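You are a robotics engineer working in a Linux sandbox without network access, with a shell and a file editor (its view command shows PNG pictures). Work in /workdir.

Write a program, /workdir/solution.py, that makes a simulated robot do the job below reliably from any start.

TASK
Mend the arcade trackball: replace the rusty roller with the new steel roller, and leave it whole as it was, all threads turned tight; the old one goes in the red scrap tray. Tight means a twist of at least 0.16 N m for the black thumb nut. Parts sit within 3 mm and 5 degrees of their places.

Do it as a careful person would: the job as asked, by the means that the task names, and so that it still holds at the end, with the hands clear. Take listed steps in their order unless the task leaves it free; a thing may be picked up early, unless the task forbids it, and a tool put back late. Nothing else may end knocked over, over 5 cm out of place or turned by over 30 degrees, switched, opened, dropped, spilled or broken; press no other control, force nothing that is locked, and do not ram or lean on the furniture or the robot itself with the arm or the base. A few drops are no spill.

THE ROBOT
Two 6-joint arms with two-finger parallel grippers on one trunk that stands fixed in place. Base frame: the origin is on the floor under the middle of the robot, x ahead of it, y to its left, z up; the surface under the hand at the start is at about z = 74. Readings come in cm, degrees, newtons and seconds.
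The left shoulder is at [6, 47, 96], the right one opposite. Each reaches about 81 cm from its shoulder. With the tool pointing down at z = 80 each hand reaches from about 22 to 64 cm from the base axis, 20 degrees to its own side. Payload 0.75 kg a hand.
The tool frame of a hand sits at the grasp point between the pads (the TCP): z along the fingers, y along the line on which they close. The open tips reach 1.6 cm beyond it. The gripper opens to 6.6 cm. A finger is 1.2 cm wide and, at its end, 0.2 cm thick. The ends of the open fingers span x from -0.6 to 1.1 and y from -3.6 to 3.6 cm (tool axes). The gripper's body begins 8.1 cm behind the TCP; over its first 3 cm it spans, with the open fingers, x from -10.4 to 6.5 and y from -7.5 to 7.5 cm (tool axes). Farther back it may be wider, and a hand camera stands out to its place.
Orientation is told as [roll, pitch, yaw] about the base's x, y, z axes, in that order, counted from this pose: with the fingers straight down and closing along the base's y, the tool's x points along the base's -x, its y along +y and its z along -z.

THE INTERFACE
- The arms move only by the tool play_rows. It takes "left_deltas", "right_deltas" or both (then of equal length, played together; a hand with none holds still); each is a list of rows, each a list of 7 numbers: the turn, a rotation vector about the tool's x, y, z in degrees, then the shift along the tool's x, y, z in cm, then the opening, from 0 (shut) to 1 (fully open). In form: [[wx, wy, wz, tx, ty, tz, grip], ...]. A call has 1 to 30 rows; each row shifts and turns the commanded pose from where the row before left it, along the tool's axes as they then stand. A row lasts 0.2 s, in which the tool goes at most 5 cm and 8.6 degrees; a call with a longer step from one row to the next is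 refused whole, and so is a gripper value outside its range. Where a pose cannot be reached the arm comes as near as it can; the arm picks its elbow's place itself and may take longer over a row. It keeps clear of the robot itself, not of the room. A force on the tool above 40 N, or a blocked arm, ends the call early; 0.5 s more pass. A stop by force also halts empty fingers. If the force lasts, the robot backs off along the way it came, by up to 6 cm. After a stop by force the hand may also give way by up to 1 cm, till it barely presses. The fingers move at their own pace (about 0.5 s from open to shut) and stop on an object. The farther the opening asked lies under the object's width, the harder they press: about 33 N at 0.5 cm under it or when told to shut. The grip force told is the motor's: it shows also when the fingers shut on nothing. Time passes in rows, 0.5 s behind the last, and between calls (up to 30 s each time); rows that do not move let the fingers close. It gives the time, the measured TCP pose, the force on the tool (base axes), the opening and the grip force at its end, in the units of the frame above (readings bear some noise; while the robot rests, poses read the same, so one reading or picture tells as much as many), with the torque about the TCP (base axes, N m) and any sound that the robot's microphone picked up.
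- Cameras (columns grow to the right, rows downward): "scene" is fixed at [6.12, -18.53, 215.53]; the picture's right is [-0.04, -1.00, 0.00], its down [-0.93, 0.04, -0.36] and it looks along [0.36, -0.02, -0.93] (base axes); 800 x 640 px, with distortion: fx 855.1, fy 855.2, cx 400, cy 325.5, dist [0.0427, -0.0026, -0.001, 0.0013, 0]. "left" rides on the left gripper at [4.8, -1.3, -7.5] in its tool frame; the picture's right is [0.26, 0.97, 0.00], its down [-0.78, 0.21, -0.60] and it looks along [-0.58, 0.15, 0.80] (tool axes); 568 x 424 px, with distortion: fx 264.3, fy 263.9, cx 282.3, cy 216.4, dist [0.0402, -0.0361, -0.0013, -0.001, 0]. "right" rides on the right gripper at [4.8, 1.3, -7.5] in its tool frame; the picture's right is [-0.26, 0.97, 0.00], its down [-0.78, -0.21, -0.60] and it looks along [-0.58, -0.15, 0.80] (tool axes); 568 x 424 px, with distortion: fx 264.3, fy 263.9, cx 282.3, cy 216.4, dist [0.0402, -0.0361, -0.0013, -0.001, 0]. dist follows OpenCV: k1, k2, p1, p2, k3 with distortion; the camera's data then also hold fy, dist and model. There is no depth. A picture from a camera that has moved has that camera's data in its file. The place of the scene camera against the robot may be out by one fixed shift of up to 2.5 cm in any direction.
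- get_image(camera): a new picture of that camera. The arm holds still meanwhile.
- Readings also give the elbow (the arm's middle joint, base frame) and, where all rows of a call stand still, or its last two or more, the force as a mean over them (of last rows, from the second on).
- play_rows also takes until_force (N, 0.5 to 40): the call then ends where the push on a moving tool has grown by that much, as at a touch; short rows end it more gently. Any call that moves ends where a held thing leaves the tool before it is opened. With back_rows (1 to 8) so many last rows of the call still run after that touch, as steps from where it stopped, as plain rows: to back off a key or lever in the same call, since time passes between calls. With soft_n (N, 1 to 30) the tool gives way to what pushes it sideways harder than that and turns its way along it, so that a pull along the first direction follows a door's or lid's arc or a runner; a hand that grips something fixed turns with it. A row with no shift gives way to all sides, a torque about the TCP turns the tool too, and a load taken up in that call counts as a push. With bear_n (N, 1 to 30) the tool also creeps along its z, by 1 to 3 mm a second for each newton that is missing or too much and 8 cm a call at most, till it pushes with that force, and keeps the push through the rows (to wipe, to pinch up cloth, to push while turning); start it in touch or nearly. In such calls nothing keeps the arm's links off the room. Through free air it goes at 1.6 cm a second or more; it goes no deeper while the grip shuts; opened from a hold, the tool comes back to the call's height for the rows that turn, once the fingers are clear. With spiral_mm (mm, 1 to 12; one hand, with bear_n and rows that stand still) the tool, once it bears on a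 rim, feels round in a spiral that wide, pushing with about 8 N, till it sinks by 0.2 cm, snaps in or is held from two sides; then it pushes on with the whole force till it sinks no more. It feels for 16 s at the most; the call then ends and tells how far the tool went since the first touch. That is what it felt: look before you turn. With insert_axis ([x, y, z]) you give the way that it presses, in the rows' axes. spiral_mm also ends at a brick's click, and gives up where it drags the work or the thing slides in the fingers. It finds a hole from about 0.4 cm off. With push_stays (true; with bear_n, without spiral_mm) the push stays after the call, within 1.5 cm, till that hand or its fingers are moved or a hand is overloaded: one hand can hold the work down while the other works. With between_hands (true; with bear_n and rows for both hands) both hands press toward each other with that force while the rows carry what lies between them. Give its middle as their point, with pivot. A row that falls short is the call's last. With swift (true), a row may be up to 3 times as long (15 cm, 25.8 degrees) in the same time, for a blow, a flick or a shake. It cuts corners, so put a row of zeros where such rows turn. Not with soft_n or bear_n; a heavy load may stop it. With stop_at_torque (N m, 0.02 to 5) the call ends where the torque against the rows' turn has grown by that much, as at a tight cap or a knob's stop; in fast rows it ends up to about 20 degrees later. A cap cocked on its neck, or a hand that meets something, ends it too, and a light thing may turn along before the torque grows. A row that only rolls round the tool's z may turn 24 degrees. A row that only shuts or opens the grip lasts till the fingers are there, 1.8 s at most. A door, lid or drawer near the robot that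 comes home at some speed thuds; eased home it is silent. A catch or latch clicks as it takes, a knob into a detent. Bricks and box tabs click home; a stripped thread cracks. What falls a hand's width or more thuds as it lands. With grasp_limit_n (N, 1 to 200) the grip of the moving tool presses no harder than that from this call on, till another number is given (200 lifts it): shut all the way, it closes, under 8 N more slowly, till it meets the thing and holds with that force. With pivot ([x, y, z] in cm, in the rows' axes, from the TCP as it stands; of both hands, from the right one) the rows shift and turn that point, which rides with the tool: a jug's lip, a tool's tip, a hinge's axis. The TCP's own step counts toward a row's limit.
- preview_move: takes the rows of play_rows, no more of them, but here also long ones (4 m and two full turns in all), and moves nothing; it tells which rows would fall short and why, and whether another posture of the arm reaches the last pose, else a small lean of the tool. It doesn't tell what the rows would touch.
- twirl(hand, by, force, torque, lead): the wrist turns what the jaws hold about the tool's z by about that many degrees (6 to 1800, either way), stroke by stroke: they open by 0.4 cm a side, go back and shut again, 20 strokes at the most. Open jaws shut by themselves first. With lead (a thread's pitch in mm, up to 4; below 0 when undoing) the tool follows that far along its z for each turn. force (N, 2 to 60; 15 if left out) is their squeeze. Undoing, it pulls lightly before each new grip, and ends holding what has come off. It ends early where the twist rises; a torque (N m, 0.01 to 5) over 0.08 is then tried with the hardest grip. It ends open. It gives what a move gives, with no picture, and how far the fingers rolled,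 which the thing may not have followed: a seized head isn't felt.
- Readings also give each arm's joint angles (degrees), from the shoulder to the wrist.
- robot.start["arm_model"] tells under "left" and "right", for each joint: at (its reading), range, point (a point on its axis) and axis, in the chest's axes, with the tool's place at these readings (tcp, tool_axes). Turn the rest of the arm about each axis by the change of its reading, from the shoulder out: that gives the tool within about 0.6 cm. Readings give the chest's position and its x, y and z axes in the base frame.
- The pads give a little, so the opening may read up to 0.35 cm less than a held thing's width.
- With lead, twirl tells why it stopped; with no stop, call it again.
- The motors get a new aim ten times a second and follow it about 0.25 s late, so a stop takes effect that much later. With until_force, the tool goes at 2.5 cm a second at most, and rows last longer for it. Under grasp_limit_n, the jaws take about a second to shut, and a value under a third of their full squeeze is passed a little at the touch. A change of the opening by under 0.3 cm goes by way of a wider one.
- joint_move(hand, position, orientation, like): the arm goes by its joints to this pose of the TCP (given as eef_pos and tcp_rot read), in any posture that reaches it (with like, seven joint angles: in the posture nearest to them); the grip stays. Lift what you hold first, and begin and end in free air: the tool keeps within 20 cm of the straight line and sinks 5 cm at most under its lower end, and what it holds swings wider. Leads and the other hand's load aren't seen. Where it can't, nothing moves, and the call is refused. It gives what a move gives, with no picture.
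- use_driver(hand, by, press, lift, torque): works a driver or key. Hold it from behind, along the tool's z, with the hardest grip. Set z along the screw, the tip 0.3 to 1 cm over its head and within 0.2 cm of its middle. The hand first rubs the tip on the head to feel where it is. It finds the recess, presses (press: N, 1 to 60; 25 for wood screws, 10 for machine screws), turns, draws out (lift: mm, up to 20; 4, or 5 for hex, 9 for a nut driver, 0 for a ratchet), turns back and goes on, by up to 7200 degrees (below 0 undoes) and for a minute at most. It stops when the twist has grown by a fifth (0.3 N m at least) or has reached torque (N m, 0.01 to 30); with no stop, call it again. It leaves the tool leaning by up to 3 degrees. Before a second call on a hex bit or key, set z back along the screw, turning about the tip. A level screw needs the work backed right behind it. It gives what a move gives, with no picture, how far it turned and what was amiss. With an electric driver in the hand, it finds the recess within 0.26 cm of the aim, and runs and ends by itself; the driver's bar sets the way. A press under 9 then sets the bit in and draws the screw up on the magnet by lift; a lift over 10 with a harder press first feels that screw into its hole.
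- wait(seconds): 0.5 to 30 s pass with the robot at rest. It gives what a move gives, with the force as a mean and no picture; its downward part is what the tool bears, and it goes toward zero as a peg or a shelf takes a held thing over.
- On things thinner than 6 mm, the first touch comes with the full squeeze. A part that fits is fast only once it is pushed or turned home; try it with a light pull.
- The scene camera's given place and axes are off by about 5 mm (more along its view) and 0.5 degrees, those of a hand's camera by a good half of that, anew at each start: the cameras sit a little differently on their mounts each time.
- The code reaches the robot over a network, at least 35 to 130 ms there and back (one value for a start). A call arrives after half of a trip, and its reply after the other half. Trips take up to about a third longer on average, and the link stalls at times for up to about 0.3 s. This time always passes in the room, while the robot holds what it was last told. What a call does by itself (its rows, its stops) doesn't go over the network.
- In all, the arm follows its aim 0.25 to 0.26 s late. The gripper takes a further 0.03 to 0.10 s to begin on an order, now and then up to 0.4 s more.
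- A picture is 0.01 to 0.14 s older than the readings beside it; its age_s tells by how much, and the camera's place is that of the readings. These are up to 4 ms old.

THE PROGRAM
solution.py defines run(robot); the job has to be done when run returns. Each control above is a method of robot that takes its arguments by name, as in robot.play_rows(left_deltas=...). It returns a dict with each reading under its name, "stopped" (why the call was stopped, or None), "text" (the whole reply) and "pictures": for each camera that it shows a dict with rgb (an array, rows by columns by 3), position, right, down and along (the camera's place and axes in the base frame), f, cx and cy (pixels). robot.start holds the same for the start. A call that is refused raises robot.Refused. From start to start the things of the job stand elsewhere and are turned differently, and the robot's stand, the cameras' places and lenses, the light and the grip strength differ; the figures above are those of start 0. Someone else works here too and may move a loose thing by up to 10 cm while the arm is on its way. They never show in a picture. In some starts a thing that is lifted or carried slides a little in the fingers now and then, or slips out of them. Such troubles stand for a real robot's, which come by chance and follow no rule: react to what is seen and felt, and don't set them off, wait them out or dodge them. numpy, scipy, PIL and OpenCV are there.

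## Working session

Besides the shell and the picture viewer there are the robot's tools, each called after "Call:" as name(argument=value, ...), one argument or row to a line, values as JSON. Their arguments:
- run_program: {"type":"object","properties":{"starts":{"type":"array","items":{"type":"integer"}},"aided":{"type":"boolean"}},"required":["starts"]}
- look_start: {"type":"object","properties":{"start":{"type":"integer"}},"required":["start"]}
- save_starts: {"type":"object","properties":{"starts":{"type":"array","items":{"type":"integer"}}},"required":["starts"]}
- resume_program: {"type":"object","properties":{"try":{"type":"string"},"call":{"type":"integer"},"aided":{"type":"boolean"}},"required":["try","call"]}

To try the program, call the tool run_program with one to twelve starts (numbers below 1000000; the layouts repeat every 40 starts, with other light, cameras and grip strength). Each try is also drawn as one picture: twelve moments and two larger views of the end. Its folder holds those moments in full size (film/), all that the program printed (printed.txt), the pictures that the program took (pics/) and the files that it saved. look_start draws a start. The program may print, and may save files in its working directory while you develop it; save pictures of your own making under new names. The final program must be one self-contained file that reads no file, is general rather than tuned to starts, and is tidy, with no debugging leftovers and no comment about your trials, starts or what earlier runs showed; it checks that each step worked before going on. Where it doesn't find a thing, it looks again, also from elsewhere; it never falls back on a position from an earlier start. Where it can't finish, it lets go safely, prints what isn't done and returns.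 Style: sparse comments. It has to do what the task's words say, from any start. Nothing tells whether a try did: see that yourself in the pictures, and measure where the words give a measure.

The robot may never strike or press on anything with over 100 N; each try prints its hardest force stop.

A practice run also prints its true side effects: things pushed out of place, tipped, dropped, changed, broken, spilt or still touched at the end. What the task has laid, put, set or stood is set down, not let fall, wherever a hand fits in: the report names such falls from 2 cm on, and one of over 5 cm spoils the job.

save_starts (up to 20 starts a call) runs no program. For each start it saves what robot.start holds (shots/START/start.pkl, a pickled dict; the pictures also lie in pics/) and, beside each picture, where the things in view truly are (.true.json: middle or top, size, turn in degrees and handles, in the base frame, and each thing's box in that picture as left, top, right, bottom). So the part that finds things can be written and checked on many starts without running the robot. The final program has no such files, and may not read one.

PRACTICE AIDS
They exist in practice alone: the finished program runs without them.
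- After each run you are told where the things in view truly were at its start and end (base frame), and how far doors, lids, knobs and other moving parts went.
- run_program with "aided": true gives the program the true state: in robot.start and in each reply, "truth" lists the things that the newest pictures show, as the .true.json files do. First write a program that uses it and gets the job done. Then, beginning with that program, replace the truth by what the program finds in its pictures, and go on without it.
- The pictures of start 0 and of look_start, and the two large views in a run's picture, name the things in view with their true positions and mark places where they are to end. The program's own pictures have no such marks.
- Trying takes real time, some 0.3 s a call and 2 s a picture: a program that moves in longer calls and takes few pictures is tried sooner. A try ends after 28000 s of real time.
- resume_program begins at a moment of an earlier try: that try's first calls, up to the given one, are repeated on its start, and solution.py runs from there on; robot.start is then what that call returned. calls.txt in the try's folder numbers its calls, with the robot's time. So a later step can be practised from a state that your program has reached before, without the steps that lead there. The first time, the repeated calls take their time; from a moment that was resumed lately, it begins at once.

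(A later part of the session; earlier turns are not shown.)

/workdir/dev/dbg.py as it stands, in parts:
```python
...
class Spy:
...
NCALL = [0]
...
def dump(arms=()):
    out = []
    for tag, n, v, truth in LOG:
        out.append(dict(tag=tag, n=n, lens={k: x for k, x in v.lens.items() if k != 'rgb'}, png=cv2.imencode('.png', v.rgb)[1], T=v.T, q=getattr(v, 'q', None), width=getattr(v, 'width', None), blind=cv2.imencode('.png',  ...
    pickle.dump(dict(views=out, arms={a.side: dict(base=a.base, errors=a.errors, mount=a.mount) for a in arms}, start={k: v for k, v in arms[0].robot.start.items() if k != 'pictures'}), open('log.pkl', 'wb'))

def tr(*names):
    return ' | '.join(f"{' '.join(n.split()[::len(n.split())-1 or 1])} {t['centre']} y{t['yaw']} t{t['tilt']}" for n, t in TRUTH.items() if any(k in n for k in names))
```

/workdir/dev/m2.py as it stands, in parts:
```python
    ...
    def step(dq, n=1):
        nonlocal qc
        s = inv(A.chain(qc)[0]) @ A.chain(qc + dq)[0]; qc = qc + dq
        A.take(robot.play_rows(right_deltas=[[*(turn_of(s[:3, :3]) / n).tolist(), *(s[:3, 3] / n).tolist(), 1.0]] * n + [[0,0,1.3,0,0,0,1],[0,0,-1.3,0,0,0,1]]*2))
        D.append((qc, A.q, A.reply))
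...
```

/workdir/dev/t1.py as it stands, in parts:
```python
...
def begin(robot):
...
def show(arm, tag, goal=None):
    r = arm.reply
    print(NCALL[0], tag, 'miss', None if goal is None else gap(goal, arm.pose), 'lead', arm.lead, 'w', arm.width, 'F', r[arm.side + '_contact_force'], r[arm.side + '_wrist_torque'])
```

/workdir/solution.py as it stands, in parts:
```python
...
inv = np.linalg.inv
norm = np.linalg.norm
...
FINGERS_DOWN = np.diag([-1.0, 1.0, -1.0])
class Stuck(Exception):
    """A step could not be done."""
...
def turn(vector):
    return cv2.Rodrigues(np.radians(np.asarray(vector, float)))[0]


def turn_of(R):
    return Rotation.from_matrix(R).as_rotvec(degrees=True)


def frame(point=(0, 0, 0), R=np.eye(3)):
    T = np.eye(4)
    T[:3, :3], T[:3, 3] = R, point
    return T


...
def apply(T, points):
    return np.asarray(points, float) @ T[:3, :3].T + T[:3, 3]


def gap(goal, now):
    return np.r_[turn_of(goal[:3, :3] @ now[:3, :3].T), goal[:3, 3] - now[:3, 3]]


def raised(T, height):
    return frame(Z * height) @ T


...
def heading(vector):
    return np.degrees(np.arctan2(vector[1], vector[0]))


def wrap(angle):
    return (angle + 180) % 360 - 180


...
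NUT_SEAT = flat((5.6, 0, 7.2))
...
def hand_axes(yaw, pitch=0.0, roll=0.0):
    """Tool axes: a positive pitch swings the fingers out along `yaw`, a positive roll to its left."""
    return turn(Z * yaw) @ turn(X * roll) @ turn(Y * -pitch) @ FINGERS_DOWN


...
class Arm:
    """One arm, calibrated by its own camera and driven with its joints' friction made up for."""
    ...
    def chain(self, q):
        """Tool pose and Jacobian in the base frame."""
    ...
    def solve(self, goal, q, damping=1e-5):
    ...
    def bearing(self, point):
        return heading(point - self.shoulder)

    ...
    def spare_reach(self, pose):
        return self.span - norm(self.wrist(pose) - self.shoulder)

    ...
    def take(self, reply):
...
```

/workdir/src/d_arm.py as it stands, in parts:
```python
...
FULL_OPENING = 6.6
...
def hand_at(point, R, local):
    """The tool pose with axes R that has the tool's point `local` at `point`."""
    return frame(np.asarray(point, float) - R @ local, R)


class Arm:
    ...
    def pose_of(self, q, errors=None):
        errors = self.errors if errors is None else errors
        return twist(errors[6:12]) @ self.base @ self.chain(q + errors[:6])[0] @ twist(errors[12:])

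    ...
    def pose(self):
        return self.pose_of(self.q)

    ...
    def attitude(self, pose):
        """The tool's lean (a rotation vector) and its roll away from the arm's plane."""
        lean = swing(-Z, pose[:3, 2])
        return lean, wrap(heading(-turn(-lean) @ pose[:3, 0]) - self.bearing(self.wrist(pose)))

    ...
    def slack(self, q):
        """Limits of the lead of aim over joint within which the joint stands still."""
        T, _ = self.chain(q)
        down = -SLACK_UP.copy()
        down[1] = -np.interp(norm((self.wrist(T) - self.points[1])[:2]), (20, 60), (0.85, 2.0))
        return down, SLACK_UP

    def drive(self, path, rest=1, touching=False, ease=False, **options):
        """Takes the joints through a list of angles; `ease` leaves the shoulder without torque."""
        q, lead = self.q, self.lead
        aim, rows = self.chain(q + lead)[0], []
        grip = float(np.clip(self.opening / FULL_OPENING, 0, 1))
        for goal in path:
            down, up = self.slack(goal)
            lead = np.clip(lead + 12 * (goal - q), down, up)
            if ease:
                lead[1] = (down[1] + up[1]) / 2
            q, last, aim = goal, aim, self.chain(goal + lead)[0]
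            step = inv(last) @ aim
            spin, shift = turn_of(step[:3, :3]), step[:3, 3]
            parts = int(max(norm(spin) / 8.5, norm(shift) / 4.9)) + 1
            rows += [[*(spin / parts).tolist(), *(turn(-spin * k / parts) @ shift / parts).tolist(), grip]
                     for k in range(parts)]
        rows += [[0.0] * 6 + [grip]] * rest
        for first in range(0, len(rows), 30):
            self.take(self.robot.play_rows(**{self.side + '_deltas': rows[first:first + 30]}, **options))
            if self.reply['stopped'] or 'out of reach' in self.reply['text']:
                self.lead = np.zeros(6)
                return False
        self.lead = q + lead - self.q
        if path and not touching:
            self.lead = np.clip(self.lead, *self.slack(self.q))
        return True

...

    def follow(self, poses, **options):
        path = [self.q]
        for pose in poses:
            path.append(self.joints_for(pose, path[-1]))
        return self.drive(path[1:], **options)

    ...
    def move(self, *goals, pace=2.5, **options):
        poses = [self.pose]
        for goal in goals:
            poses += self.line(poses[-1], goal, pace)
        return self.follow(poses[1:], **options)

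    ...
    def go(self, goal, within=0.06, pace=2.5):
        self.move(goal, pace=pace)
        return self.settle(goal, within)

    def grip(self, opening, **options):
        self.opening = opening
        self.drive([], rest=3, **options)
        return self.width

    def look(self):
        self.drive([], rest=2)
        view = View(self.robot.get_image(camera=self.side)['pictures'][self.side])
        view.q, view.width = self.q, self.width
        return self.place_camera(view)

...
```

Call:
run_program(
  starts=[1],
  aided=true,
)

```text
start 1: the program ran to its end; ended at 388 s after 230 calls; force stops 8, the hardest at 82 N; side effects: pressed on wallx- with the arm or base; picture: runs/012_start1/film.png
truly, at the start (base frame, cm): new steel roller middle [49.8, -24.1, 75.7], turned -57.0 degrees; large yellow ball middle [46.0, -4.0, 79.6], turned -90.0 degrees; cream trackball cover middle [46.8, -4.0, 80.7], turned -90.0 degrees; black thumb nut middle [51.6, -4.0, 82.0], turned -90.0 degrees; red scrap tray top [47.5, 27.0, 75.2], turned -90.0 degrees; arcade trackball housing middle [46.9, -4.0, 78.3], turned -90.0 degrees; blue work board middle [53.5, -4.0, 75.4], turned -90.0 degrees; red scrap tray middle [47.5, 27.0, 76.0], turned -90.0 degrees
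truly, at the end (base frame, cm): new steel roller middle [49.8, -24.1, 75.7], turned -57.0 degrees; large yellow ball middle [47.5, -4.4, 79.6], turned -97.0 degrees; cream trackball cover middle [48.3, -4.6, 80.7], turned -97.0 degrees; black thumb nut middle [53.0, -5.1, 82.1], turned -20.0 degrees; red scrap tray top [47.5, 27.0, 75.2], turned -90.0 degrees; red trackball ball middle [45.7, 52.6, 76.4], turned -32.0 degrees; small white dish middle [45.7, 52.6, 75.0], turned -32.0 degrees; red scrap tray middle [47.5, 27.0, 76.0], turned -90.0 degrees
s of base, trunk or arm so far: 114 N']
  ! 214 ['right hand out of reach, approached as far as the arm can: row 1 (row 1: joint 5 at its end (1 is at the shoulder); short by 1.4 cm and 8.0 degrees)', 'hardest press of base, trunk or arm so far: 114 N']
  ! 215 ['hardest press of base, trunk or arm so far: 114 N']
  ! 216 ['right hand out of reach, approached as far as the arm can: row 1 (row 1: joint 5 at its end (1 is at the shoulder); short by 4.1 cm and 8.0 degrees)', 'hardest press of base, trunk or arm so far: 114 N']
216 turned [ 63.32  41.74 -50.23] q2 -36.97 lead [0. 0. 0. 0. 0. 0.] 0.0 [-0.8, -2.4, 2.6] tz 0.05
      black nut [53.0, -5.1, 82.1] y-20.0 t0 | arcade housing [48.3, -4.5, 78.3] y-97.0 t0
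  ! 217 ['hardest press of base, trunk or arm so far: 114 N']
  ! 218 ['right hand out of reach, approached as far as the arm can: row 1 (row 1: joint 5 at its end (1 is at the shoulder); short by 1.8 cm and 8.0 degrees)', 'hardest press of base, trunk or arm so far: 114 N']
  ! 219 ['right hand out of reach, approached as far as the arm can: row 1 (row 1: joint 5 at its end (1 is at the shoulder); short by 1.8 cm and 8.0 degrees)', 'hardest press of base, trunk or arm so far: 114 N']
  ! 220 ['hardest press of base, trunk or arm so far: 114 N']
  ! 221 ['right hand out of reach, approached as far as the arm can: row 1 (row 1: joint 5 at its end (1 is at the shoulder); short by 3.2 cm and 7.0 degrees)', 'hardest press of base, trunk or arm so far: 114 N']
221 turned [ 63.29  41.42 -50.03] q2 -37.44 lead [0. 0. 0. 0. 0. 0.] 0.0 [-2.1, -2.9, 1.8] tz -0.01
      black nut [53.0, -5.1, 82.1] y-20.0 t0 | arcade housing [48.3, -4.5, 78.3] y-97.0 t0
  ! 222 ['hardest press of base, trunk or arm so far: 114 N']
  ! 223 ['hardest press of base, trunk or arm so far: 114 N']
  ! 225 ['right hand out of reach, approached as far as the arm can: row 2 (row 2: joint 5 at its end (1 is at the shoulder); short by 1.8 cm and 5.0 degrees)', 'hardest press of base, trunk or arm so far: 114 N']
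  ! 226 ['right hand out of reach, approached as far as the arm can: row 1 (row 1: joint 5 at its end (1 is at the shoulder); short by 3.8 cm and 8.0 degrees)', 'hardest press of base, trunk or arm so far: 114 N']
  ! 227 ['hardest press of base, trunk or arm so far: 114 N']
  ! 228 ['hardest press of base, trunk or arm so far: 114 N']
  ! 229 ['hardest press of base, trunk or arm so far: 114 N']
black nut [53.0, -5.1, 82.1] y-20.0 t0 | arcade housing [48.3, -4.5, 78.3] y-97.0 t0
```

```bash
cd /workdir && sed -n 7,50p runs/012_start1/printed.txt | cut -c1-240
```

```text
lean 16
47 at miss [ 0.31  0.04 -0.09  0.11  0.17  0.3 ] lead [-0.08  0.7  -0.22  0.    0.    0.  ] w 3.6 F [-4.9, -4.1, -1.5] [0.08, -0.1, 0.0]
50 back [-0.24 -0.13 -0.89] q2 56.61 lead [ 0.08 -0.07  0.22  0.    0.    0.  ] 3.6 [4.1, 3.9, -0.7] tz 0.02
52 turned [-0.06 -0.18 -0.89] q2 55.89 lead [-0.23  0.11  0.43  0.25 -0.25 -0.21] 2.48 [1.4, 1.7, -0.2] tz 0.01
      black nut [51.7, -4.1, 82.0] y-11.0 t0 | arcade housing [46.9, -4.1, 78.4] y-91.0 t0
55 back [-0.03  0.05 -0.27] q2 54.88 lead [ 0.08 -0.46  0.22  0.    0.    0.  ] 3.57 [5.3, 4.9, -1.1] tz -0.01
57 turned [-0.05 -0.   -0.27] q2 54.54 lead [-0.14 -0.23  0.01  0.28  0.18 -0.55] 2.45 [1.8, 0.7, -0.4] tz 0.06
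      black nut [51.7, -4.0, 82.0] y74.0 t0 | arcade housing [47.0, -4.0, 78.3] y-90.0 t0
60 back [ 0.12 -0.07 -0.15] q2 53.48 lead [-0.06 -0.43  0.2   0.    0.    0.  ] 3.64 [2.1, 2.1, -1.1] tz 0.05
62 turned [-0.03  0.12 -0.01] q2 53.01 lead [-0.08 -0.3  -0.29  0.28  0.38 -0.17] 2.42 [4.5, 2.5, -1.0] tz 0.02
      black nut [51.7, -4.0, 82.1] y153.0 t0 | arcade housing [47.0, -4.0, 78.4] y-90.0 t0
65 back [ 0.07  0.05 -0.04] q2 51.73 lead [-0.   -0.44 -0.    0.    0.    0.  ] 3.64 [5.1, 5.2, -1.0] tz 0.02
67 turned [ 0.04  0.22 -0.09] q2 51.23 lead [-0.03 -0.16 -0.3   0.37  0.01  0.17] 2.42 [2.3, 0.5, -5.7] tz -0.02
      black nut [51.7, -4.0, 82.2] y-134.0 t0 | arcade housing [47.0, -4.0, 78.4] y-90.0 t0
72 back [ 0.08 -0.15 -0.37] q2 50.11 lead [-0.08 -0.44  0.22  0.    0.    0.  ] 3.64 [4.3, 5.4, -1.1] tz -0.01
74 turned [ 0.    0.14 -0.13] q2 49.52 lead [-0.04 -0.04 -0.6  -0.12  0.57  0.58] 2.42 [5.9, 3.4, 1.1] tz 0.01
      black nut [51.7, -3.9, 82.2] y-62.0 t0 | arcade housing [47.0, -4.0, 78.4] y-90.0 t0
77 back [-1.06 -0.01 -3.38] q2 48.82 lead [-0.08 -1.07 -0.22  0.    0.    0.  ] 3.64 [-0.7, -0.8, -3.0] tz -0.01
79 turned [-1.09  0.31 -2.45] q2 46.79 lead [ 0.17  1.38  0.65  0.41 -0.66 -0.52] 0.0 [0.5, 0.8, 1.4] tz 0.04
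      black nut [51.8, -3.9, 82.1] y-62.0 t0 | arcade housing [47.0, -4.0, 78.3] y-90.0 t0
  ! 81 ['right hand out of reach, approached as far as the arm can: row 8 (row 8: joint 4, 6 at its end (1 is at the shoulder); short by 0.2 cm and 7.0 degrees)']
  ! 82 ['right hand out of reach, approached as far as the arm can: row 1 (row 1: joint 4, 6 at its end (1 is at the shoulder); short by 0.7 cm and 6.0 degrees)']
  ! 84 ['right hand out of reach, approached as far as the arm can: row 1 (row 1: joint 4, 6 at its end (1 is at the shoulder); short by 0.5 cm and 7.0 degrees)']
84 turned [-0.76  0.24 -1.66] q2 44.36 lead [0. 0. 0. 0. 0. 0.] 0.0 [0.9, -1.8, 5.6] tz -0.11
      black nut [51.8, -3.9, 82.1] y-72.0 t0 | arcade housing [47.0, -4.0, 78.3] y-90.0 t0
  ! 86 ["right hand out of reach, approached as far as the arm can: row 4 (row 4: the arm can't take that pose from this posture; short by 1.1 cm and 7.0 degrees)"]
  ! 87 ['right hand out of reach, approached as far as the arm can: row 3 (row 3: joint 6 at its end (1 is at the shoulder); short by 1.3 cm and 2.0 degrees)']
  ! 89 ['right hand out of reach, approached as far as the arm can: row 5 (row 5: joint 4 at its end (1 is at the shoulder); short by 5.2 cm and 7.0 degrees)']
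89 turned [21.89  2.54  2.48] q2 24.28 lead [0. 0. 0. 0. 0. 0.] 0.0 [3.3, -3.8, -1.2] tz -0.77
      black nut [53.0, -5.1, 82.1] y-20.0 t0 | arcade housing [48.3, -4.5, 78.3] y-97.0 t0
  ! 93 ['right hand out of reach, approached as far as the arm can: row 13 (row 13: joint 6 at its end (1 is at the shoulder); short by 2.1 cm and 5.0 degrees)']
  ! 94 ['right hand out of reach, approached as far as the arm can: row 3 (row 3: joint 5 at its end (1 is at the shoulder); short by 0.8 cm and 2.0 degrees)']
  ! 96 ['right hand out of reach, approached as far as the arm can: row 1 (row 1: joint 5 at its end (1 is at the shoulder); short by 2.2 cm and 8.0 degrees)']
96 turned [ 34.67  35.61 -28.54] q2 -30.20 lead [0. 0. 0. 0. 0. 0.] 0.0 [-0.6, 0.1, -1.3] tz -0.04
      black nut [53.0, -5.1, 82.1] y-20.0 t0 | arcade housing [48.3, -4.5, 78.3] y-97.0 t0
  ! 98 ['right hand out of reach, approached as far as the arm can: row 1 (row 1: joint 5 at its end (1 is at the shoulder); short by 3.3 cm and 8.0 degrees)']
  ! 99 ['right hand out of reach, approached as far as the arm can: row 1 (row 1: joint 5 at its end (1 is at the shoulder); short by 1.3 cm and 7.0 degrees)']
  ! 101 ['right hand out of reach, approached as far as the arm can: row 1 (row 1: joint 5 at its end (1 is at the shoulder); short by 1.7 cm and 7.0 degrees)']
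101 turned [ 34.67  35.72 -28.49] q2 -30.19 lead [0. 0. 0. 0. 0. 0.] 0.0 [-1.1, 0.1, -0.2] tz -0.00
      black nut [53.0, -5.1, 82.1] y-20.0 t0 | arcade housing [48.3, -4.5, 78.3] y-97.0 t0
  ! 103 ['right hand out of reach, approached as far as the arm can: row 1 (row 1: joint 5 at its end (1 is at the shoulder); short by 2.7 cm and 8.0 degrees)']
  ! 104 ['right hand out of reach, approached as far as the arm can: row 1 (row 1: joint 5 at its end (1 is at the shoulder); short by 1.1 cm and 7.0 degrees)']
  ! 106 ['right hand out of reach, approached as far as the arm can: row 5 (row 5: joint 6 at its end (1 is at the shoulder); short by 2.2 cm and 5.0 degrees)']
106 turned [ 29.62  51.65 -27.24] q2 -18.59 lead [0. 0. 0. 0. 0. 0.] 0.0 [-7.7, 14.3, -8.7] tz 0.35
```

```bash
cd /workdir && cat > dev/m6.py <<'E'
def run(robot):
    robot = Spy(robot)
    A = Arm(robot, 'right')
    cmd = [A.chain(A.q)[0]]
    def to(qs, rest=0):
        rows = []
        for q in qs:
            T = A.chain(q)[0]; step = inv(cmd[0]) @ T; cmd[0] = T
            rows.append([*turn_of(step[:3, :3]).tolist(), *step[:3, 3].tolist(), 1.0])
        rows += [[0.] * 6 + [1.]] * rest
        A.take(robot.play_rows(right_deltas=rows))
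    def sh(tag, c): print(tag, 't %.1f' % A.reply['time'], 'lead', c - A.q, 'F', A.reply['right_contact_force'])
    for P, lean in (((51.6, -4, 92), 16), ((40, -20, 92), 0)):
        P = np.array(P); b = A.bearing(P)
        goal = frame(P, hand_axes(b, lean))
        q0 = A.solve(cmd[0], A.q); c = q0
        for k in range(3): c = A.solve(goal, c)
        print('spare', A.spare_reach(goal), c)
        to(np.linspace(q0, c, 25)[1:]); sh('arrive', c)
        for j, d in ((1, -4), (1, 4), (2, 4), (2, -4)):
            e = np.eye(6)[j] * d
            to(np.linspace(c, c + e, 5)[1:]); c = c + e; sh(f'j{j} {d}', c)
            for r in (3, 8, 28): to([], r); sh('   rest', c)
            for k in range(2):
                w = np.array([4, 0, 0, 12, 0, 35.])
                to([c + w * np.sin(t) for t in np.linspace(0, 2 * np.pi, 31)[1:]]); sh('   wiggle', c)
E
cat src/[a-d]_*.py dev/dbg.py dev/t1.py dev/m6.py > solution.py
```

```text
(no output)
```

Call:
run_program(
  starts=[1,5],
  aided=true,
)

```text
start 1: the program ran to its end; ended at 204 s after 50 calls; force stops 0; side effects: none; picture: runs/013_start1/film.png
truly, at the start (base frame, cm): new steel roller middle [49.8, -24.1, 75.7], turned -57.0 degrees; large yellow ball middle [46.0, -4.0, 79.6], turned -90.0 degrees; cream trackball cover middle [46.8, -4.0, 80.7], turned -90.0 degrees; black thumb nut middle [51.6, -4.0, 82.0], turned -90.0 degrees; red scrap tray top [47.5, 27.0, 75.2], turned -90.0 degrees; arcade trackball housing middle [46.9, -4.0, 78.3], turned -90.0 degrees; blue work board middle [53.5, -4.0, 75.4], turned -90.0 degrees; red scrap tray middle [47.5, 27.0, 76.0], turned -90.0 degrees
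truly, at the end (base frame, cm): new steel roller middle [49.8, -24.1, 75.7], turned -57.0 degrees; large yellow ball middle [46.0, -4.0, 79.6], turned -90.0 degrees; cream trackball cover middle [46.8, -4.0, 80.7], turned -90.0 degrees; black thumb nut middle [51.6, -4.0, 82.0], turned -90.0 degrees; red scrap tray top [47.5, 27.0, 75.2], turned -90.0 degrees; arcade trackball housing middle [46.9, -4.0, 78.3], turned -90.0 degrees; blue work board middle [53.5, -4.0, 75.4], turned -90.0 degrees; red scrap tray middle [47.5, 27.0, 76.0], turned -90.0 degrees
0]
j2 -4 t 79.2 lead [ 0.08 -0.84  0.69 -0.26 -0.62  0.33] F [0.0, 0.8, 0.0]
   rest t 80.4 lead [ 0.08 -0.85  0.72 -0.29 -0.61  0.33] F [0.5, 0.1, 0.0]
   rest t 82.6 lead [ 0.07 -0.85  0.74 -0.28 -0.61  0.32] F [0.4, -0.4, 0.6]
   rest t 88.8 lead [ 0.06 -0.83  0.72 -0.28 -0.53  0.32] F [-0.1, -1.2, 0.1]
   wiggle t 95.4 lead [ 0.11 -0.87  0.76 -0.06 -0.85  0.19] F [-0.8, -2.3, -1.2]
   wiggle t 102.0 lead [ 0.32 -0.67  0.12 -0.03 -0.47  0.78] F [4.7, 4.6, 1.0]
spare 14.320067323735039 [38.45 18.86 91.62  0.   69.57 -0.04]
arrive t 107.4 lead [ 0.01 -1.22  0.42 -0.41 -0.31  0.4 ] F [4.6, 3.6, -0.5]
j1 -4 t 108.8 lead [ 0.09 -1.32  0.19 -0.21 -0.2   0.13] F [4.2, 4.1, -0.2]
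   rest t 110.0 lead [ 0.08 -1.16  0.13 -0.2  -0.16  0.2 ] F [4.6, 3.6, -0.6]
   rest t 112.2 lead [ 0.09 -1.09  0.06 -0.21 -0.15  0.2 ] F [5.1, 4.2, -0.4]
   rest t 118.4 lead [ 0.09 -0.93 -0.05 -0.25 -0.12  0.14] F [4.0, 2.1, -0.1]
   wiggle t 125.0 lead [ 0.56 -0.76 -0.14 -0.23 -0.5   0.89] F [2.1, 2.2, -1.9]
   wiggle t 131.7 lead [ 0.34 -0.61 -0.13 -0.04 -0.4   0.6 ] F [2.3, 2.0, -0.4]
j1 4 t 133.0 lead [ 0.14  1.02 -0.   -0.21 -0.27  0.17] F [-1.2, -0.4, 1.4]
   rest t 134.2 lead [ 0.14  1.   -0.06 -0.21 -0.23  0.17] F [-1.2, -1.3, 1.9]
   rest t 136.4 lead [ 0.13  0.99 -0.13 -0.21 -0.2   0.16] F [-0.6, 0.1, 1.8]
   rest t 142.6 lead [ 0.11  0.83 -0.12 -0.22 -0.2   0.15] F [-1.6, -1.0, 0.9]
   wiggle t 149.2 lead [ 0.28  0.74 -0.05 -0.2  -0.47  0.59] F [-2.7, -1.4, 0.0]
   wiggle t 155.8 lead [ 0.14  0.66 -0.02  0.1  -0.53  0.46] F [-1.4, -1.5, -0.5]
j2 4 t 157.2 lead [ 0.12  0.73 -0.17 -0.21  0.03  0.15] F [1.9, 1.0, 0.8]
   rest t 158.3 lead [ 0.14  0.71 -0.25 -0.21  0.06  0.16] F [1.2, 1.5, 1.4]
   rest t 160.5 lead [ 0.15  0.73 -0.35 -0.2   0.11  0.17] F [-0.3, 1.6, 0.1]
   rest t 166.7 lead [ 0.17  0.7  -0.45 -0.21  0.14  0.12] F [0.7, 1.4, 0.1]
   wiggle t 173.3 lead [ 0.07  0.63 -0.06 -0.17 -0.66  0.57] F [-1.2, -1.3, -0.5]
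   wiggle t 179.9 lead [ 0.16  0.56 -0.02  0.03 -0.42  0.61] F [0.0, -0.3, 0.7]
j2 -4 t 181.3 lead [ 0.05  0.52 -0.23 -0.22 -0.56  0.2 ] F [-3.1, -3.1, -1.2]
   rest t 182.5 lead [ 0.05  0.5  -0.14 -0.22 -0.57  0.2 ] F [-3.2, -2.0, -1.8]
   rest t 184.7 lead [ 0.08  0.52 -0.05 -0.21 -0.58  0.22] F [-2.1, -1.5, -0.2]
   rest t 190.9 lead [ 0.08  0.51  0.09 -0.21 -0.62  0.22] F [-1.1, -1.4, -0.7]
   wiggle t 197.5 lead [ 0.23  0.49 -0.12 -0.21 -0.67  0.56] F [-2.8, -1.7, -1.1]
   wiggle t 204.1 lead [ 0.23  0.45  0.22  0.1  -0.56  0.45] F [0.6, 1.3, 1.1]

start 5: the program ran to its end; ended at 202 s after 50 calls; force stops 0; side effects: none; picture: runs/013_start5/film.png
truly, at the start (base frame, cm): new steel roller middle [43.6, -18.5, 75.7], turned -144.0 degrees; large yellow ball middle [46.0, -4.0, 79.6], turned -90.0 degrees; cream trackball cover middle [46.9, -4.0, 80.7], turned -90.0 degrees; black thumb nut middle [51.6, -4.0, 82.0], turned -90.0 degrees; red scrap tray top [47.5, 27.0, 75.2], turned -90.0 degrees; red scrap tray middle [47.5, 27.0, 76.0], turned -90.0 degrees; arcade trackball housing middle [46.9, -4.0, 78.3], turned -90.0 degrees; blue work board middle [53.5, -4.0, 75.4], turned -90.0 degrees; red trackball ball middle [46.4, 51.2, 76.4], turned -16.0 degrees; small white dish middle [46.4, 51.2, 75.0], turned -16.0 degrees
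truly, at the end (base frame, cm): new steel roller middle [43.6, -18.5, 75.7], turned -144.0 degrees; large yellow ball middle [46.0, -4.0, 79.6], turned -90.0 degrees; cream trackball cover middle [46.9, -4.0, 80.7], turned -90.0 degrees; black thumb nut middle [51.6, -4.0, 82.0], turned -90.0 degrees; red scrap tray top [47.5, 27.0, 75.2], turned -90.0 degrees; arcade trackball housing middle [46.9, -4.0, 78.3], turned -90.0 degrees; blue work board middle [53.5, -4.0, 75.4], turned -90.0 degrees; red scrap tray middle [47.5, 27.0, 76.0], turned -90.0 degrees; red trackball ball middle [46.4, 51.2, 76.4], turned -16.0 degrees; small white dish middle [46.4, 51.2, 75.0], turned -16.0 degrees
 -4 t 78.3 lead [-0.   -0.4   0.45  0.07 -0.74  0.15] F [-5.3, -6.6, -1.8]
   rest t 79.5 lead [-0.01 -0.42  0.54  0.04 -0.78  0.15] F [-6.1, -5.4, -1.6]
   rest t 81.6 lead [-0.   -0.44  0.68  0.04 -0.85  0.16] F [-4.6, -4.1, -1.1]
   rest t 87.7 lead [-0.02 -0.46  0.78  0.04 -0.88  0.14] F [-2.3, -2.5, -1.3]
   wiggle t 94.3 lead [ 0.13 -0.95  1.78  0.22 -1.19  0.25] F [4.2, 4.2, 2.4]
   wiggle t 101.0 lead [-0.01 -0.87 -0.02  0.32 -0.37 -0.11] F [-2.6, -2.0, -1.6]
spare 14.343738881834923 [38.43 18.8  91.69 -0.   69.56 -0.05]
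arrive t 106.3 lead [-0.04 -1.21 -0.1  -0.3  -0.03  0.2 ] F [5.1, 5.2, 0.7]
j1 -4 t 107.7 lead [ 0.01 -0.85 -0.38 -0.33  0.02  0.19] F [4.3, 3.3, -0.6]
   rest t 108.8 lead [ 0.01 -0.83 -0.43 -0.33  0.04  0.19] F [4.4, 2.6, 0.2]
   rest t 110.9 lead [ 0.01 -0.76 -0.48 -0.33  0.03  0.19] F [4.8, 2.6, 0.3]
   rest t 117.1 lead [ 0.04 -0.61 -0.58 -0.32  0.07  0.21] F [3.6, 2.7, -0.1]
   wiggle t 123.6 lead [ 0.23 -0.5   0.06 -0.05 -0.36  0.58] F [3.0, 2.5, 0.9]
   wiggle t 130.2 lead [ 0.17 -0.41 -0.06 -0.03 -0.29  0.51] F [0.1, -0.1, -1.8]
j1 4 t 131.5 lead [ 0.08  1.45 -0.5  -0.1  -0.    0.36] F [-1.0, -1.0, 1.0]
   rest t 132.7 lead [ 0.11  1.17 -0.45 -0.1  -0.04  0.37] F [-1.7, -1.5, -0.2]
   rest t 134.8 lead [ 0.1   1.17 -0.47 -0.1  -0.03  0.37] F [-1.2, -1.0, 0.1]
   rest t 141.0 lead [ 0.08  1.03 -0.39 -0.1  -0.14  0.36] F [-1.6, -1.0, 1.2]
   wiggle t 147.5 lead [ 0.28  0.79 -0.32  0.21 -0.36  0.55] F [-3.7, -2.6, -0.4]
   wiggle t 154.1 lead [ 0.4   0.64 -0.37  0.1  -0.28  0.52] F [2.5, 1.1, 1.8]
j2 4 t 155.4 lead [ 0.13  0.59  0.34 -0.21 -0.14  0.14] F [0.7, 0.2, 1.7]
   rest t 156.6 lead [ 0.13  0.63  0.02 -0.21 -0.09  0.15] F [1.0, 1.1, 1.3]
   rest t 158.7 lead [ 0.11  0.6  -0.04 -0.21 -0.09  0.13] F [1.4, 0.3, 1.7]
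   rest t 164.8 lead [ 0.06  0.54 -0.17 -0.22 -0.08  0.1 ] F [1.4, 0.6, 0.7]
   wiggle t 171.4 lead [ 0.21  0.56 -0.28  0.14 -0.37  0.51] F [-0.5, 0.1, -0.1]
   wiggle t 177.9 lead [ 0.4   0.53 -0.31 -0.16 -0.3   0.59] F [0.2, -0.1, -1.0]
j2 -4 t 179.3 lead [ 0.24  0.55 -1.16 -0.21 -0.09  0.26] F [-3.3, -2.2, -1.1]
   rest t 180.4 lead [ 0.22  0.56 -1.02 -0.21 -0.06  0.24] F [-3.2, -2.5, -1.3]
   rest t 182.6 lead [ 0.21  0.57 -0.93 -0.22 -0.06  0.23] F [-2.1, -1.6, -0.7]
   rest t 188.7 lead [ 0.21  0.55 -0.71 -0.2  -0.12  0.23] F [-1.6, -1.7, -0.3]
   wiggle t 195.3 lead [ 0.07  0.51 -0.28  0.01 -0.35  0.19] F [-1.3, -1.2, -0.6]
   wiggle t 201.9 lead [ 0.27  0.52 -0.25 -0.1  -0.47  0.55] F [2.2, 1.2, 0.4]
```

```bash
cd /workdir && head -27 runs/013_start1/printed.txt; head -22 runs/013_start5/printed.txt
```

```text
spare 1.4269319813158532 [43.32 51.61 36.04  0.   76.4  -0.04]
arrive t 5.4 lead [-0.06  0.04  0.69 -0.1  -0.99 -0.34] F [-7.2, -6.4, -1.0]
j1 -4 t 6.8 lead [ 0.11 -2.47  0.85 -0.22 -0.59  0.12] F [8.4, 7.5, 0.6]
   rest t 8.0 lead [ 0.12 -2.42  0.83 -0.22 -0.61  0.13] F [8.1, 7.9, 0.6]
   rest t 10.2 lead [ 0.11 -2.32  0.73 -0.22 -0.5   0.12] F [7.9, 6.1, 0.6]
   rest t 16.3 lead [ 0.12 -2.16  0.73 -0.21 -0.48  0.06] F [5.9, 5.1, 0.4]
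   wiggle t 22.9 lead [ 0.19 -2.21  2.17  0.06 -1.46  0.44] F [-3.4, -3.1, -1.4]
   wiggle t 29.5 lead [ 0.12 -1.97  1.73  0.13 -1.08  0.45] F [-3.7, -3.4, -2.3]
j1 4 t 30.9 lead [ 0.14  0.14  1.46 -0.1  -0.87  0.34] F [0.8, 0.1, 1.5]
   rest t 32.1 lead [ 0.14  0.17  1.32 -0.1  -0.85  0.34] F [0.6, 0.8, 1.8]
   rest t 34.3 lead [ 0.1  -0.05  1.47  0.   -0.88  0.29] F [-3.0, -2.3, 0.8]
   rest t 40.5 lead [ 0.08 -0.13  1.4  -0.01 -0.89  0.36] F [-1.2, -1.2, 0.1]
   wiggle t 47.1 lead [ 0.08 -0.01 -0.56  0.02 -0.11  0.26] F [-5.5, -5.8, -2.3]
   wiggle t 53.7 lead [ 0.14 -0.09 -0.13  0.02 -0.48  0.3 ] F [-4.8, -2.9, -1.5]
j2 4 t 55.0 lead [ 0.13  0.47  0.23 -0.22 -0.1   0.16] F [2.1, 2.0, 1.0]
   rest t 56.2 lead [ 0.12  0.4   0.17 -0.22 -0.03  0.15] F [1.4, 1.9, 1.2]
   rest t 58.4 lead [ 0.12  0.42  0.01 -0.22  0.02  0.16] F [0.3, 0.8, 1.3]
   rest t 64.6 lead [ 0.11  0.34 -0.09 -0.22  0.01  0.15] F [0.0, -0.4, 0.8]
   wiggle t 71.2 lead [ 0.28  0.12  0.79 -0.17 -0.88  0.78] F [-1.7, -1.9, 0.6]
   wiggle t 77.8 lead [ 0.09 -0.35  0.43  0.03 -0.38  0.46] F [-5.7, -6.5, -1.0]
j2 -4 t 79.2 lead [ 0.08 -0.84  0.69 -0.26 -0.62  0.33] F [0.0, 0.8, 0.0]
   rest t 80.4 lead [ 0.08 -0.85  0.72 -0.29 -0.61  0.33] F [0.5, 0.1, 0.0]
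   rest t 82.6 lead [ 0.07 -0.85  0.74 -0.28 -0.61  0.32] F [0.4, -0.4, 0.6]
   rest t 88.8 lead [ 0.06 -0.83  0.72 -0.28 -0.53  0.32] F [-0.1, -1.2, 0.1]
   wiggle t 95.4 lead [ 0.11 -0.87  0.76 -0.06 -0.85  0.19] F [-0.8, -2.3, -1.2]
   wiggle t 102.0 lead [ 0.32 -0.67  0.12 -0.03 -0.47  0.78] F [4.7, 4.6, 1.0]
spare 14.320067323735039 [38.45 18.86 91.62  0.   69.57 -0.04]
spare 1.451555782590404 [43.3  51.5  36.23  0.   76.33 -0.05]
arrive t 5.4 lead [-0.18  0.43 -0.4  -0.04 -0.42 -0.28] F [-7.8, -6.7, -1.0]
j1 -4 t 6.7 lead [-0.05 -2.18  0.27 -0.17 -0.42 -0.1 ] F [4.5, 4.9, -0.1]
   rest t 7.8 lead [ 0.02 -2.13  0.26 -0.25 -0.41 -0.04] F [4.1, 4.5, 0.0]
   rest t 10.0 lead [ 0.02 -2.08  0.29 -0.25 -0.36 -0.04] F [3.4, 3.7, -1.0]
   rest t 16.1 lead [ 0.07 -1.92  0.38 -0.28 -0.39  0.  ] F [3.0, 4.3, -0.9]
   wiggle t 22.7 lead [ 0.2  -1.69  0.39  0.29 -0.41  0.31] F [7.0, 7.7, 1.6]
   wiggle t 29.2 lead [ 0.27 -1.46  0.19  0.18 -0.38  0.37] F [8.1, 7.5, 2.2]
j1 4 t 30.6 lead [ 0.21  0.69 -0.12 -0.12 -0.02  0.12] F [-2.3, -2.7, 0.5]
   rest t 31.7 lead [ 0.2   0.57 -0.07 -0.12 -0.    0.11] F [-3.2, -4.0, 0.4]
   rest t 33.9 lead [ 0.18  0.52 -0.02 -0.13 -0.02  0.18] F [-3.1, -4.1, 0.0]
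   rest t 40.0 lead [ 0.14  0.39  0.02 -0.12 -0.04  0.15] F [-1.6, -2.3, 0.1]
   wiggle t 46.5 lead [ 0.06 -0.03  0.18  0.23 -0.5   0.19] F [-6.0, -6.1, -1.4]
   wiggle t 53.1 lead [ 0.25 -0.39  1.71 -0.03 -1.36  0.52] F [-8.0, -8.5, -2.1]
j2 4 t 54.5 lead [ 0.09 -0.43  0.14 -0.06 -0.18  0.27] F [4.2, 5.0, 1.3]
   rest t 55.6 lead [ 0.08 -0.37 -0.14 -0.06 -0.06  0.26] F [5.1, 5.1, 0.9]
   rest t 57.7 lead [ 0.06 -0.37 -0.2  -0.03 -0.07  0.25] F [3.9, 2.7, 1.2]
   rest t 63.9 lead [ 0.03 -0.33 -0.34 -0.03  0.    0.22] F [2.3, 2.1, 0.8]
   wiggle t 70.4 lead [ 0.3  -0.36  0.01 -0.01 -0.13  0.56] F [3.5, 2.5, 0.9]
   wiggle t 77.0 lead [ 0.04 -0.4   0.23  0.15 -0.31  0.3 ] F [-2.4, -2.3, -0.5]
j2 -4 t 78.3 lead [-0.   -0.4   0.45  0.07 -0.74  0.15] F [-5.3, -6.6, -1.8]
   rest t 79.5 lead [-0.01 -0.42  0.54  0.04 -0.78  0.15] F [-6.1, -5.4, -1.6]
```

```bash
cd /workdir && cat > dev/m6.py <<'E'
def run(robot):
    robot = Spy(robot)
    A = Arm(robot, 'right')
    def to(q):
        T = A.chain(q)[0]
        rpy = Rotation.from_matrix(T[:3, :3] @ FINGERS_DOWN).as_euler('xyz', degrees=True)
        try:
            A.take(robot.joint_move(hand='right', position=T[:3, 3].tolist(), orientation=rpy.tolist(), like=np.insert(q, 2, 0).tolist()))
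        except robot.Refused as e: print('refused', e)
    def rest(n): A.take(robot.play_rows(right_deltas=[[0.] * 6 + [1.]] * n))
    def sh(tag, c): print(tag, 't %.1f' % A.reply['time'], 'lead', c - A.q, gap(A.chain(c)[0], A.chain(A.q)[0])[3:])
    for P, lean in (((51.6, -4, 92), 16),):
        P = np.array(P); b = A.bearing(P)
        goal = frame(P, hand_axes(b, lean))
        c = A.q
        for k in range(3): c = A.solve(goal, c)
        print('spare', A.spare_reach(goal), c)
        to(c); sh('arrive', c)
        for j, d in ((1, -4), (1, 4), (2, 4), (2, -4), (2, -.3), (2, -.3), (2, -.3), (2, .3), (2, .3), (2, .3), (2, .3), (0, .1), (0, .1), (0, .1), (0, .1), (4, .3), (4, .3), (4, .3)):
            c = c + np.eye(6)[j] * d
            to(c); sh(f'j{j} {d}', c)
            if abs(d) > 1:
                rest(3); sh('   rest', c)
                w = np.array([4, 0, 0, 12, 0, 35.])
                to(c + w); to(c); sh('   wiggle', c)
E
cat src/[a-d]_*.py dev/dbg.py dev/t1.py dev/m6.py > solution.py
```

```text
(no output)
```

Call:
run_program(
  starts=[1],
  aided=true,
)

```text
start 1: the program ran to its end; ended at 31 s after 31 calls; force stops 0; side effects: none; picture: runs/014_start1/film.png
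truly, at the start (base frame, cm): new steel roller middle [49.8, -24.1, 75.7], turned -57.0 degrees; large yellow ball middle [46.0, -4.0, 79.6], turned -90.0 degrees; cream trackball cover middle [46.8, -4.0, 80.7], turned -90.0 degrees; black thumb nut middle [51.6, -4.0, 82.0], turned -90.0 degrees; red scrap tray top [47.5, 27.0, 75.2], turned -90.0 degrees; arcade trackball housing middle [46.9, -4.0, 78.3], turned -90.0 degrees; blue work board middle [53.5, -4.0, 75.4], turned -90.0 degrees; red scrap tray middle [47.5, 27.0, 76.0], turned -90.0 degrees
truly, at the end (base frame, cm): new steel roller middle [49.8, -24.1, 75.7], turned -57.0 degrees; steel roller middle [47.8, -1.5, 77.1], turned 0.0 degrees; large yellow ball middle [46.0, -4.0, 79.6], turned -90.0 degrees; cream trackball cover middle [46.8, -4.0, 80.7], turned -90.0 degrees; black thumb nut middle [51.6, -4.0, 82.0], turned -90.0 degrees; red scrap tray top [47.5, 27.0, 75.2], turned -90.0 degrees; arcade trackball housing middle [46.9, -4.0, 78.3], turned -90.0 degrees; blue work board middle [53.5, -4.0, 75.4], turned -90.0 degrees; keypad leaflet middle [83.9, 1.0, 87.3], turned -90.0 degrees; red scrap tray middle [47.5, 27.0, 76.0], turned -90.0 degrees
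spare 1.4269319813158532 [43.32 51.61 36.04  0.   76.4  -0.04]
arrive t 1.6 lead [-0.2  -0.47  0.18  0.15 -0.77 -0.63] [0.28 0.04 0.47]
j1 -4 t 2.4 lead [-0.04 -3.45  0.14  0.01 -0.41 -0.05] [0.16 0.1  3.73]
   rest t 3.6 lead [-0.05 -3.4   0.15  0.01 -0.36 -0.06] [0.15 0.08 3.67]
   wiggle t 6.1 lead [-0.09 -3.11 -0.12 -0.16 -0.41 -0.15] [0.28 0.06 3.52]
j1 4 t 6.9 lead [-0.1  -0.   -0.52  0.1   0.04 -0.04] [0.16 0.05 0.32]
   rest t 8.1 lead [-0.1  -0.02 -0.68  0.1   0.2  -0.04] [0.16 0.05 0.42]
   wiggle t 10.6 lead [-0.14 -0.81  0.05  0.04 -0.21 -0.45] [ 0.18 -0.02  0.88]
j2 4 t 11.5 lead [-0.13 -0.26 -0.54  0.19  0.32 -0.4 ] [0.14 0.02 0.57]
   rest t 12.6 lead [-0.14 -0.22 -0.78  0.19  0.3  -0.4 ] [0.21 0.08 0.68]
   wiggle t 15.1 lead [-0.13 -0.89  0.06 -0.14 -0.37 -0.22] [0.29 0.01 0.95]
j2 -4 t 16.2 lead [-0.09 -1.37 -0.64 -0.05 -0.55 -0.18] [0.45 0.27 1.93]
   rest t 17.4 lead [-0.07 -1.43 -0.14 -0.04 -0.59 -0.17] [0.33 0.18 1.7 ]
   wiggle t 19.8 lead [-0.03 -1.31 -0.26 -0.41 -0.01 -0.31] [0.26 0.01 1.59]
j2 -0.3 t 20.6 lead [-0.04 -1.4  -0.45 -0.13 -0.16 -0.22] [0.29 0.15 1.83]
j2 -0.3 t 21.4 lead [-0.03 -1.43 -0.53  0.02  0.26 -0.14] [0.16 0.12 1.87]
j2 -0.3 t 22.2 lead [-0.05 -1.51 -0.46  0.04 -0.31 -0.26] [0.29 0.22 1.97]
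j2 0.3 t 23.0 lead [-0.01 -1.4  -0.39 -0.03  0.08 -0.22] [0.16 0.13 1.77]
j2 0.3 t 23.8 lead [-0.03 -1.28 -0.72  0.03  0.32 -0.22] [0.18 0.15 1.82]
j2 0.3 t 24.6 lead [-0.05 -1.38 -0.4   0.32 -0.04 -0.21] [0.15 0.22 1.75]
j2 0.3 t 25.4 lead [-0.02 -1.26 -0.25  0.07 -0.13 -0.25] [0.17 0.16 1.54]
j0 0.1 t 26.2 lead [ 0.08 -1.3  -0.18  0.07 -0.17 -0.24] [0.09 0.24 1.55]
j0 0.1 t 27.1 lead [ 0.12 -1.3  -0.2   0.12 -0.17 -0.13] [0.05 0.29 1.55]
j0 0.1 t 27.9 lead [ 0.09 -1.22 -0.49  0.1   0.09 -0.05] [0.08 0.26 1.63]
j0 0.1 t 28.7 lead [ 0.06 -1.2  -0.56  0.11  0.08 -0.07] [0.12 0.25 1.64]
j4 0.3 t 29.5 lead [ 0.03 -1.34 -0.26  0.11 -0.33 -0.09] [0.18 0.27 1.65]
j4 0.3 t 30.3 lead [ 0.03 -1.3  -0.25  0.11 -0.12 -0.09] [0.13 0.21 1.58]
j4 0.3 t 31.1 lead [ 0.02 -1.16 -0.92  0.11  0.52 -0.1 ] [0.12 0.2  1.77]
```

```bash
cd /workdir
python3 - <<'E'
s=open('src/d_arm.py').read()
old=s[s.index("    def drive(self"):s.index("    def follow(self")]
new='''    def drive(self, path, rest=1, touching=False, **options):
        """Takes the joints through a list of angles. Tells whether the arm got to the end."""
        q, lead = self.q, self.lead
        down, up = self.slack(q)
        aim, rows = self.chain(q + lead)[0], []
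        grip = float(np.clip(self.opening / FULL_OPENING, 0, 1))
        for goal in path:
            if not np.all(np.abs(goal - q) < 30):
                raise Stuck(f'the {self.side} arm has no smooth way to its goal')
            down, up = self.slack(goal)
            lead = np.clip(lead + 12 * (goal - q), down, up)
            q, last, aim = goal, aim, self.chain(goal + lead)[0]
            step = inv(last) @ aim
            spin, shift = turn_of(step[:3, :3]), step[:3, 3]
            parts = int(max(norm(spin) / 8.5, norm(shift) / 4.9)) + 1
            rows += [[*(spin / parts).tolist(), *(turn(-spin * k / parts) @ shift / parts).tolist(), grip]
                     for k in range(parts)]
        rows += [[0.0] * 6 + [grip]] * rest
        for first in range(0, len(rows), 30):
            self.take(self.robot.play_rows(**{self.side + '_deltas': rows[first:first + 30]}, **options))
            if self.reply['stopped'] or 'out of reach' in self.reply['text']:
                self.lead = np.zeros(6)
                return False
        if touching:
            self.lead = q + lead - self.q
        else:
            self.lead = np.clip(lead + 3 * (self.q - q) * ((down < lead) & (lead < up)), down, up)
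        return True

    def swivel_path(self, local, stations):
        """Angles that take a point of the tool through (point, yaw) stations, jaws level and shoulder still."""
        def miss(q):
            T = self.pose_of(q)
            return np.r_[apply(T, local) - point, np.degrees(T[2, 1]), wrap(heading(T[:3, 1]) - 90 - yaw)]

        free, path = np.delete(np.eye(6), 1, axis=0), [self.q]
        for point, yaw in stations:
            q = path[-1]
            for _ in range(3):
                now = miss(q)
                q = q - np.linalg.solve(np.transpose([miss(q + e) - now for e in free * 0.01]), now * 0.01) @ free
            path.append(q)
        return path[1:]

'''
s=s.replace(old,new)
s=s.replace("(20, 60), (0.85, 2.0))","(20, 60), (0.75, 1.7))")
s=s.replace("self.drive([], rest=3, **options)","self.drive([], rest=3, touching=True, **options)").replace("self.drive([], rest=2)","self.drive([], rest=2, touching=True)")
open('src/d_arm.py','w').write(s)
E
cat > dev/m5.py <<'E'
NUT_GRIP = np.array([0.3, 0, 1.35])
def run(robot):
    robot = Spy(robot)
    A, left = begin(robot)
    try:
        P = NUT_SEAT[:3, 3].copy(); b = A.bearing(P)
        for lean in range(0, 30):
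            at = lambda dz=0: hand_at(P + Z * dz, hand_axes(b, lean), NUT_GRIP)
            if A.spare_reach(at(1)) > 2: break
        amp = np.interp(lean, (5, 20), (45, 27))
        print('lean', lean, amp)
        A.opening = 3.6
        A.move(raised(A.pose, 13 - A.pose[2, 3]), at(5)); A.go(at(1.5)); show(A, 'at', at(1.5)); A.go(at(.3), pace=.4); show(A, 'at', at(.3)); A.look()
        def sh(tag, h):
            r = A.reply
            print(NCALL[0], tag, P + Z * h - apply(A.pose, NUT_GRIP), 'q2 %.2f lean %.1f' % (A.q[1], norm(A.attitude(A.pose)[0])), A.width, r['right_contact_force'], 'tz %.2f' % (A.pose[:3, 2] @ r['right_wrist_torque']), end=' ')
        def sw(st, **k):
            if not A.drive(A.swivel_path(NUT_GRIP, st), **k): raise Stuck('stop')
        h = 0
        sw([(P, b + a) for a in np.linspace(0, -amp, 7)[1:]])
        for i in range(int(7 * 360 / 2 / amp)):
            sh('back', h); print()
            if A.grip(0, grasp_limit_n=200 if i < 2 else 12) < 2: break
            dh = .1 * 2 * amp / 360
            sw([(P + Z * (h + dh * s), b - amp + 2 * amp * s) for s in np.linspace(0, 1, 10)[1:]], touching=True); h += dh
            sh('turned', h); print(tr('nut', 'housing'))
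            A.grip(3.6)
            if i % 4 == 3: A.look()
            sw([(P + Z * h, b + a) for a in np.linspace(amp, -amp, 10)[1:]])
            sw([(P + Z * h, b - amp)])
        A.grip(0)
        A.move(raised(A.pose, 3)); A.look(); print(tr('nut', 'housing'))
    finally:
        dump((A, left))
E
cat src/[a-d]_*.py dev/dbg.py dev/t1.py dev/m5.py > solution.py
```

```text
(no output)
```

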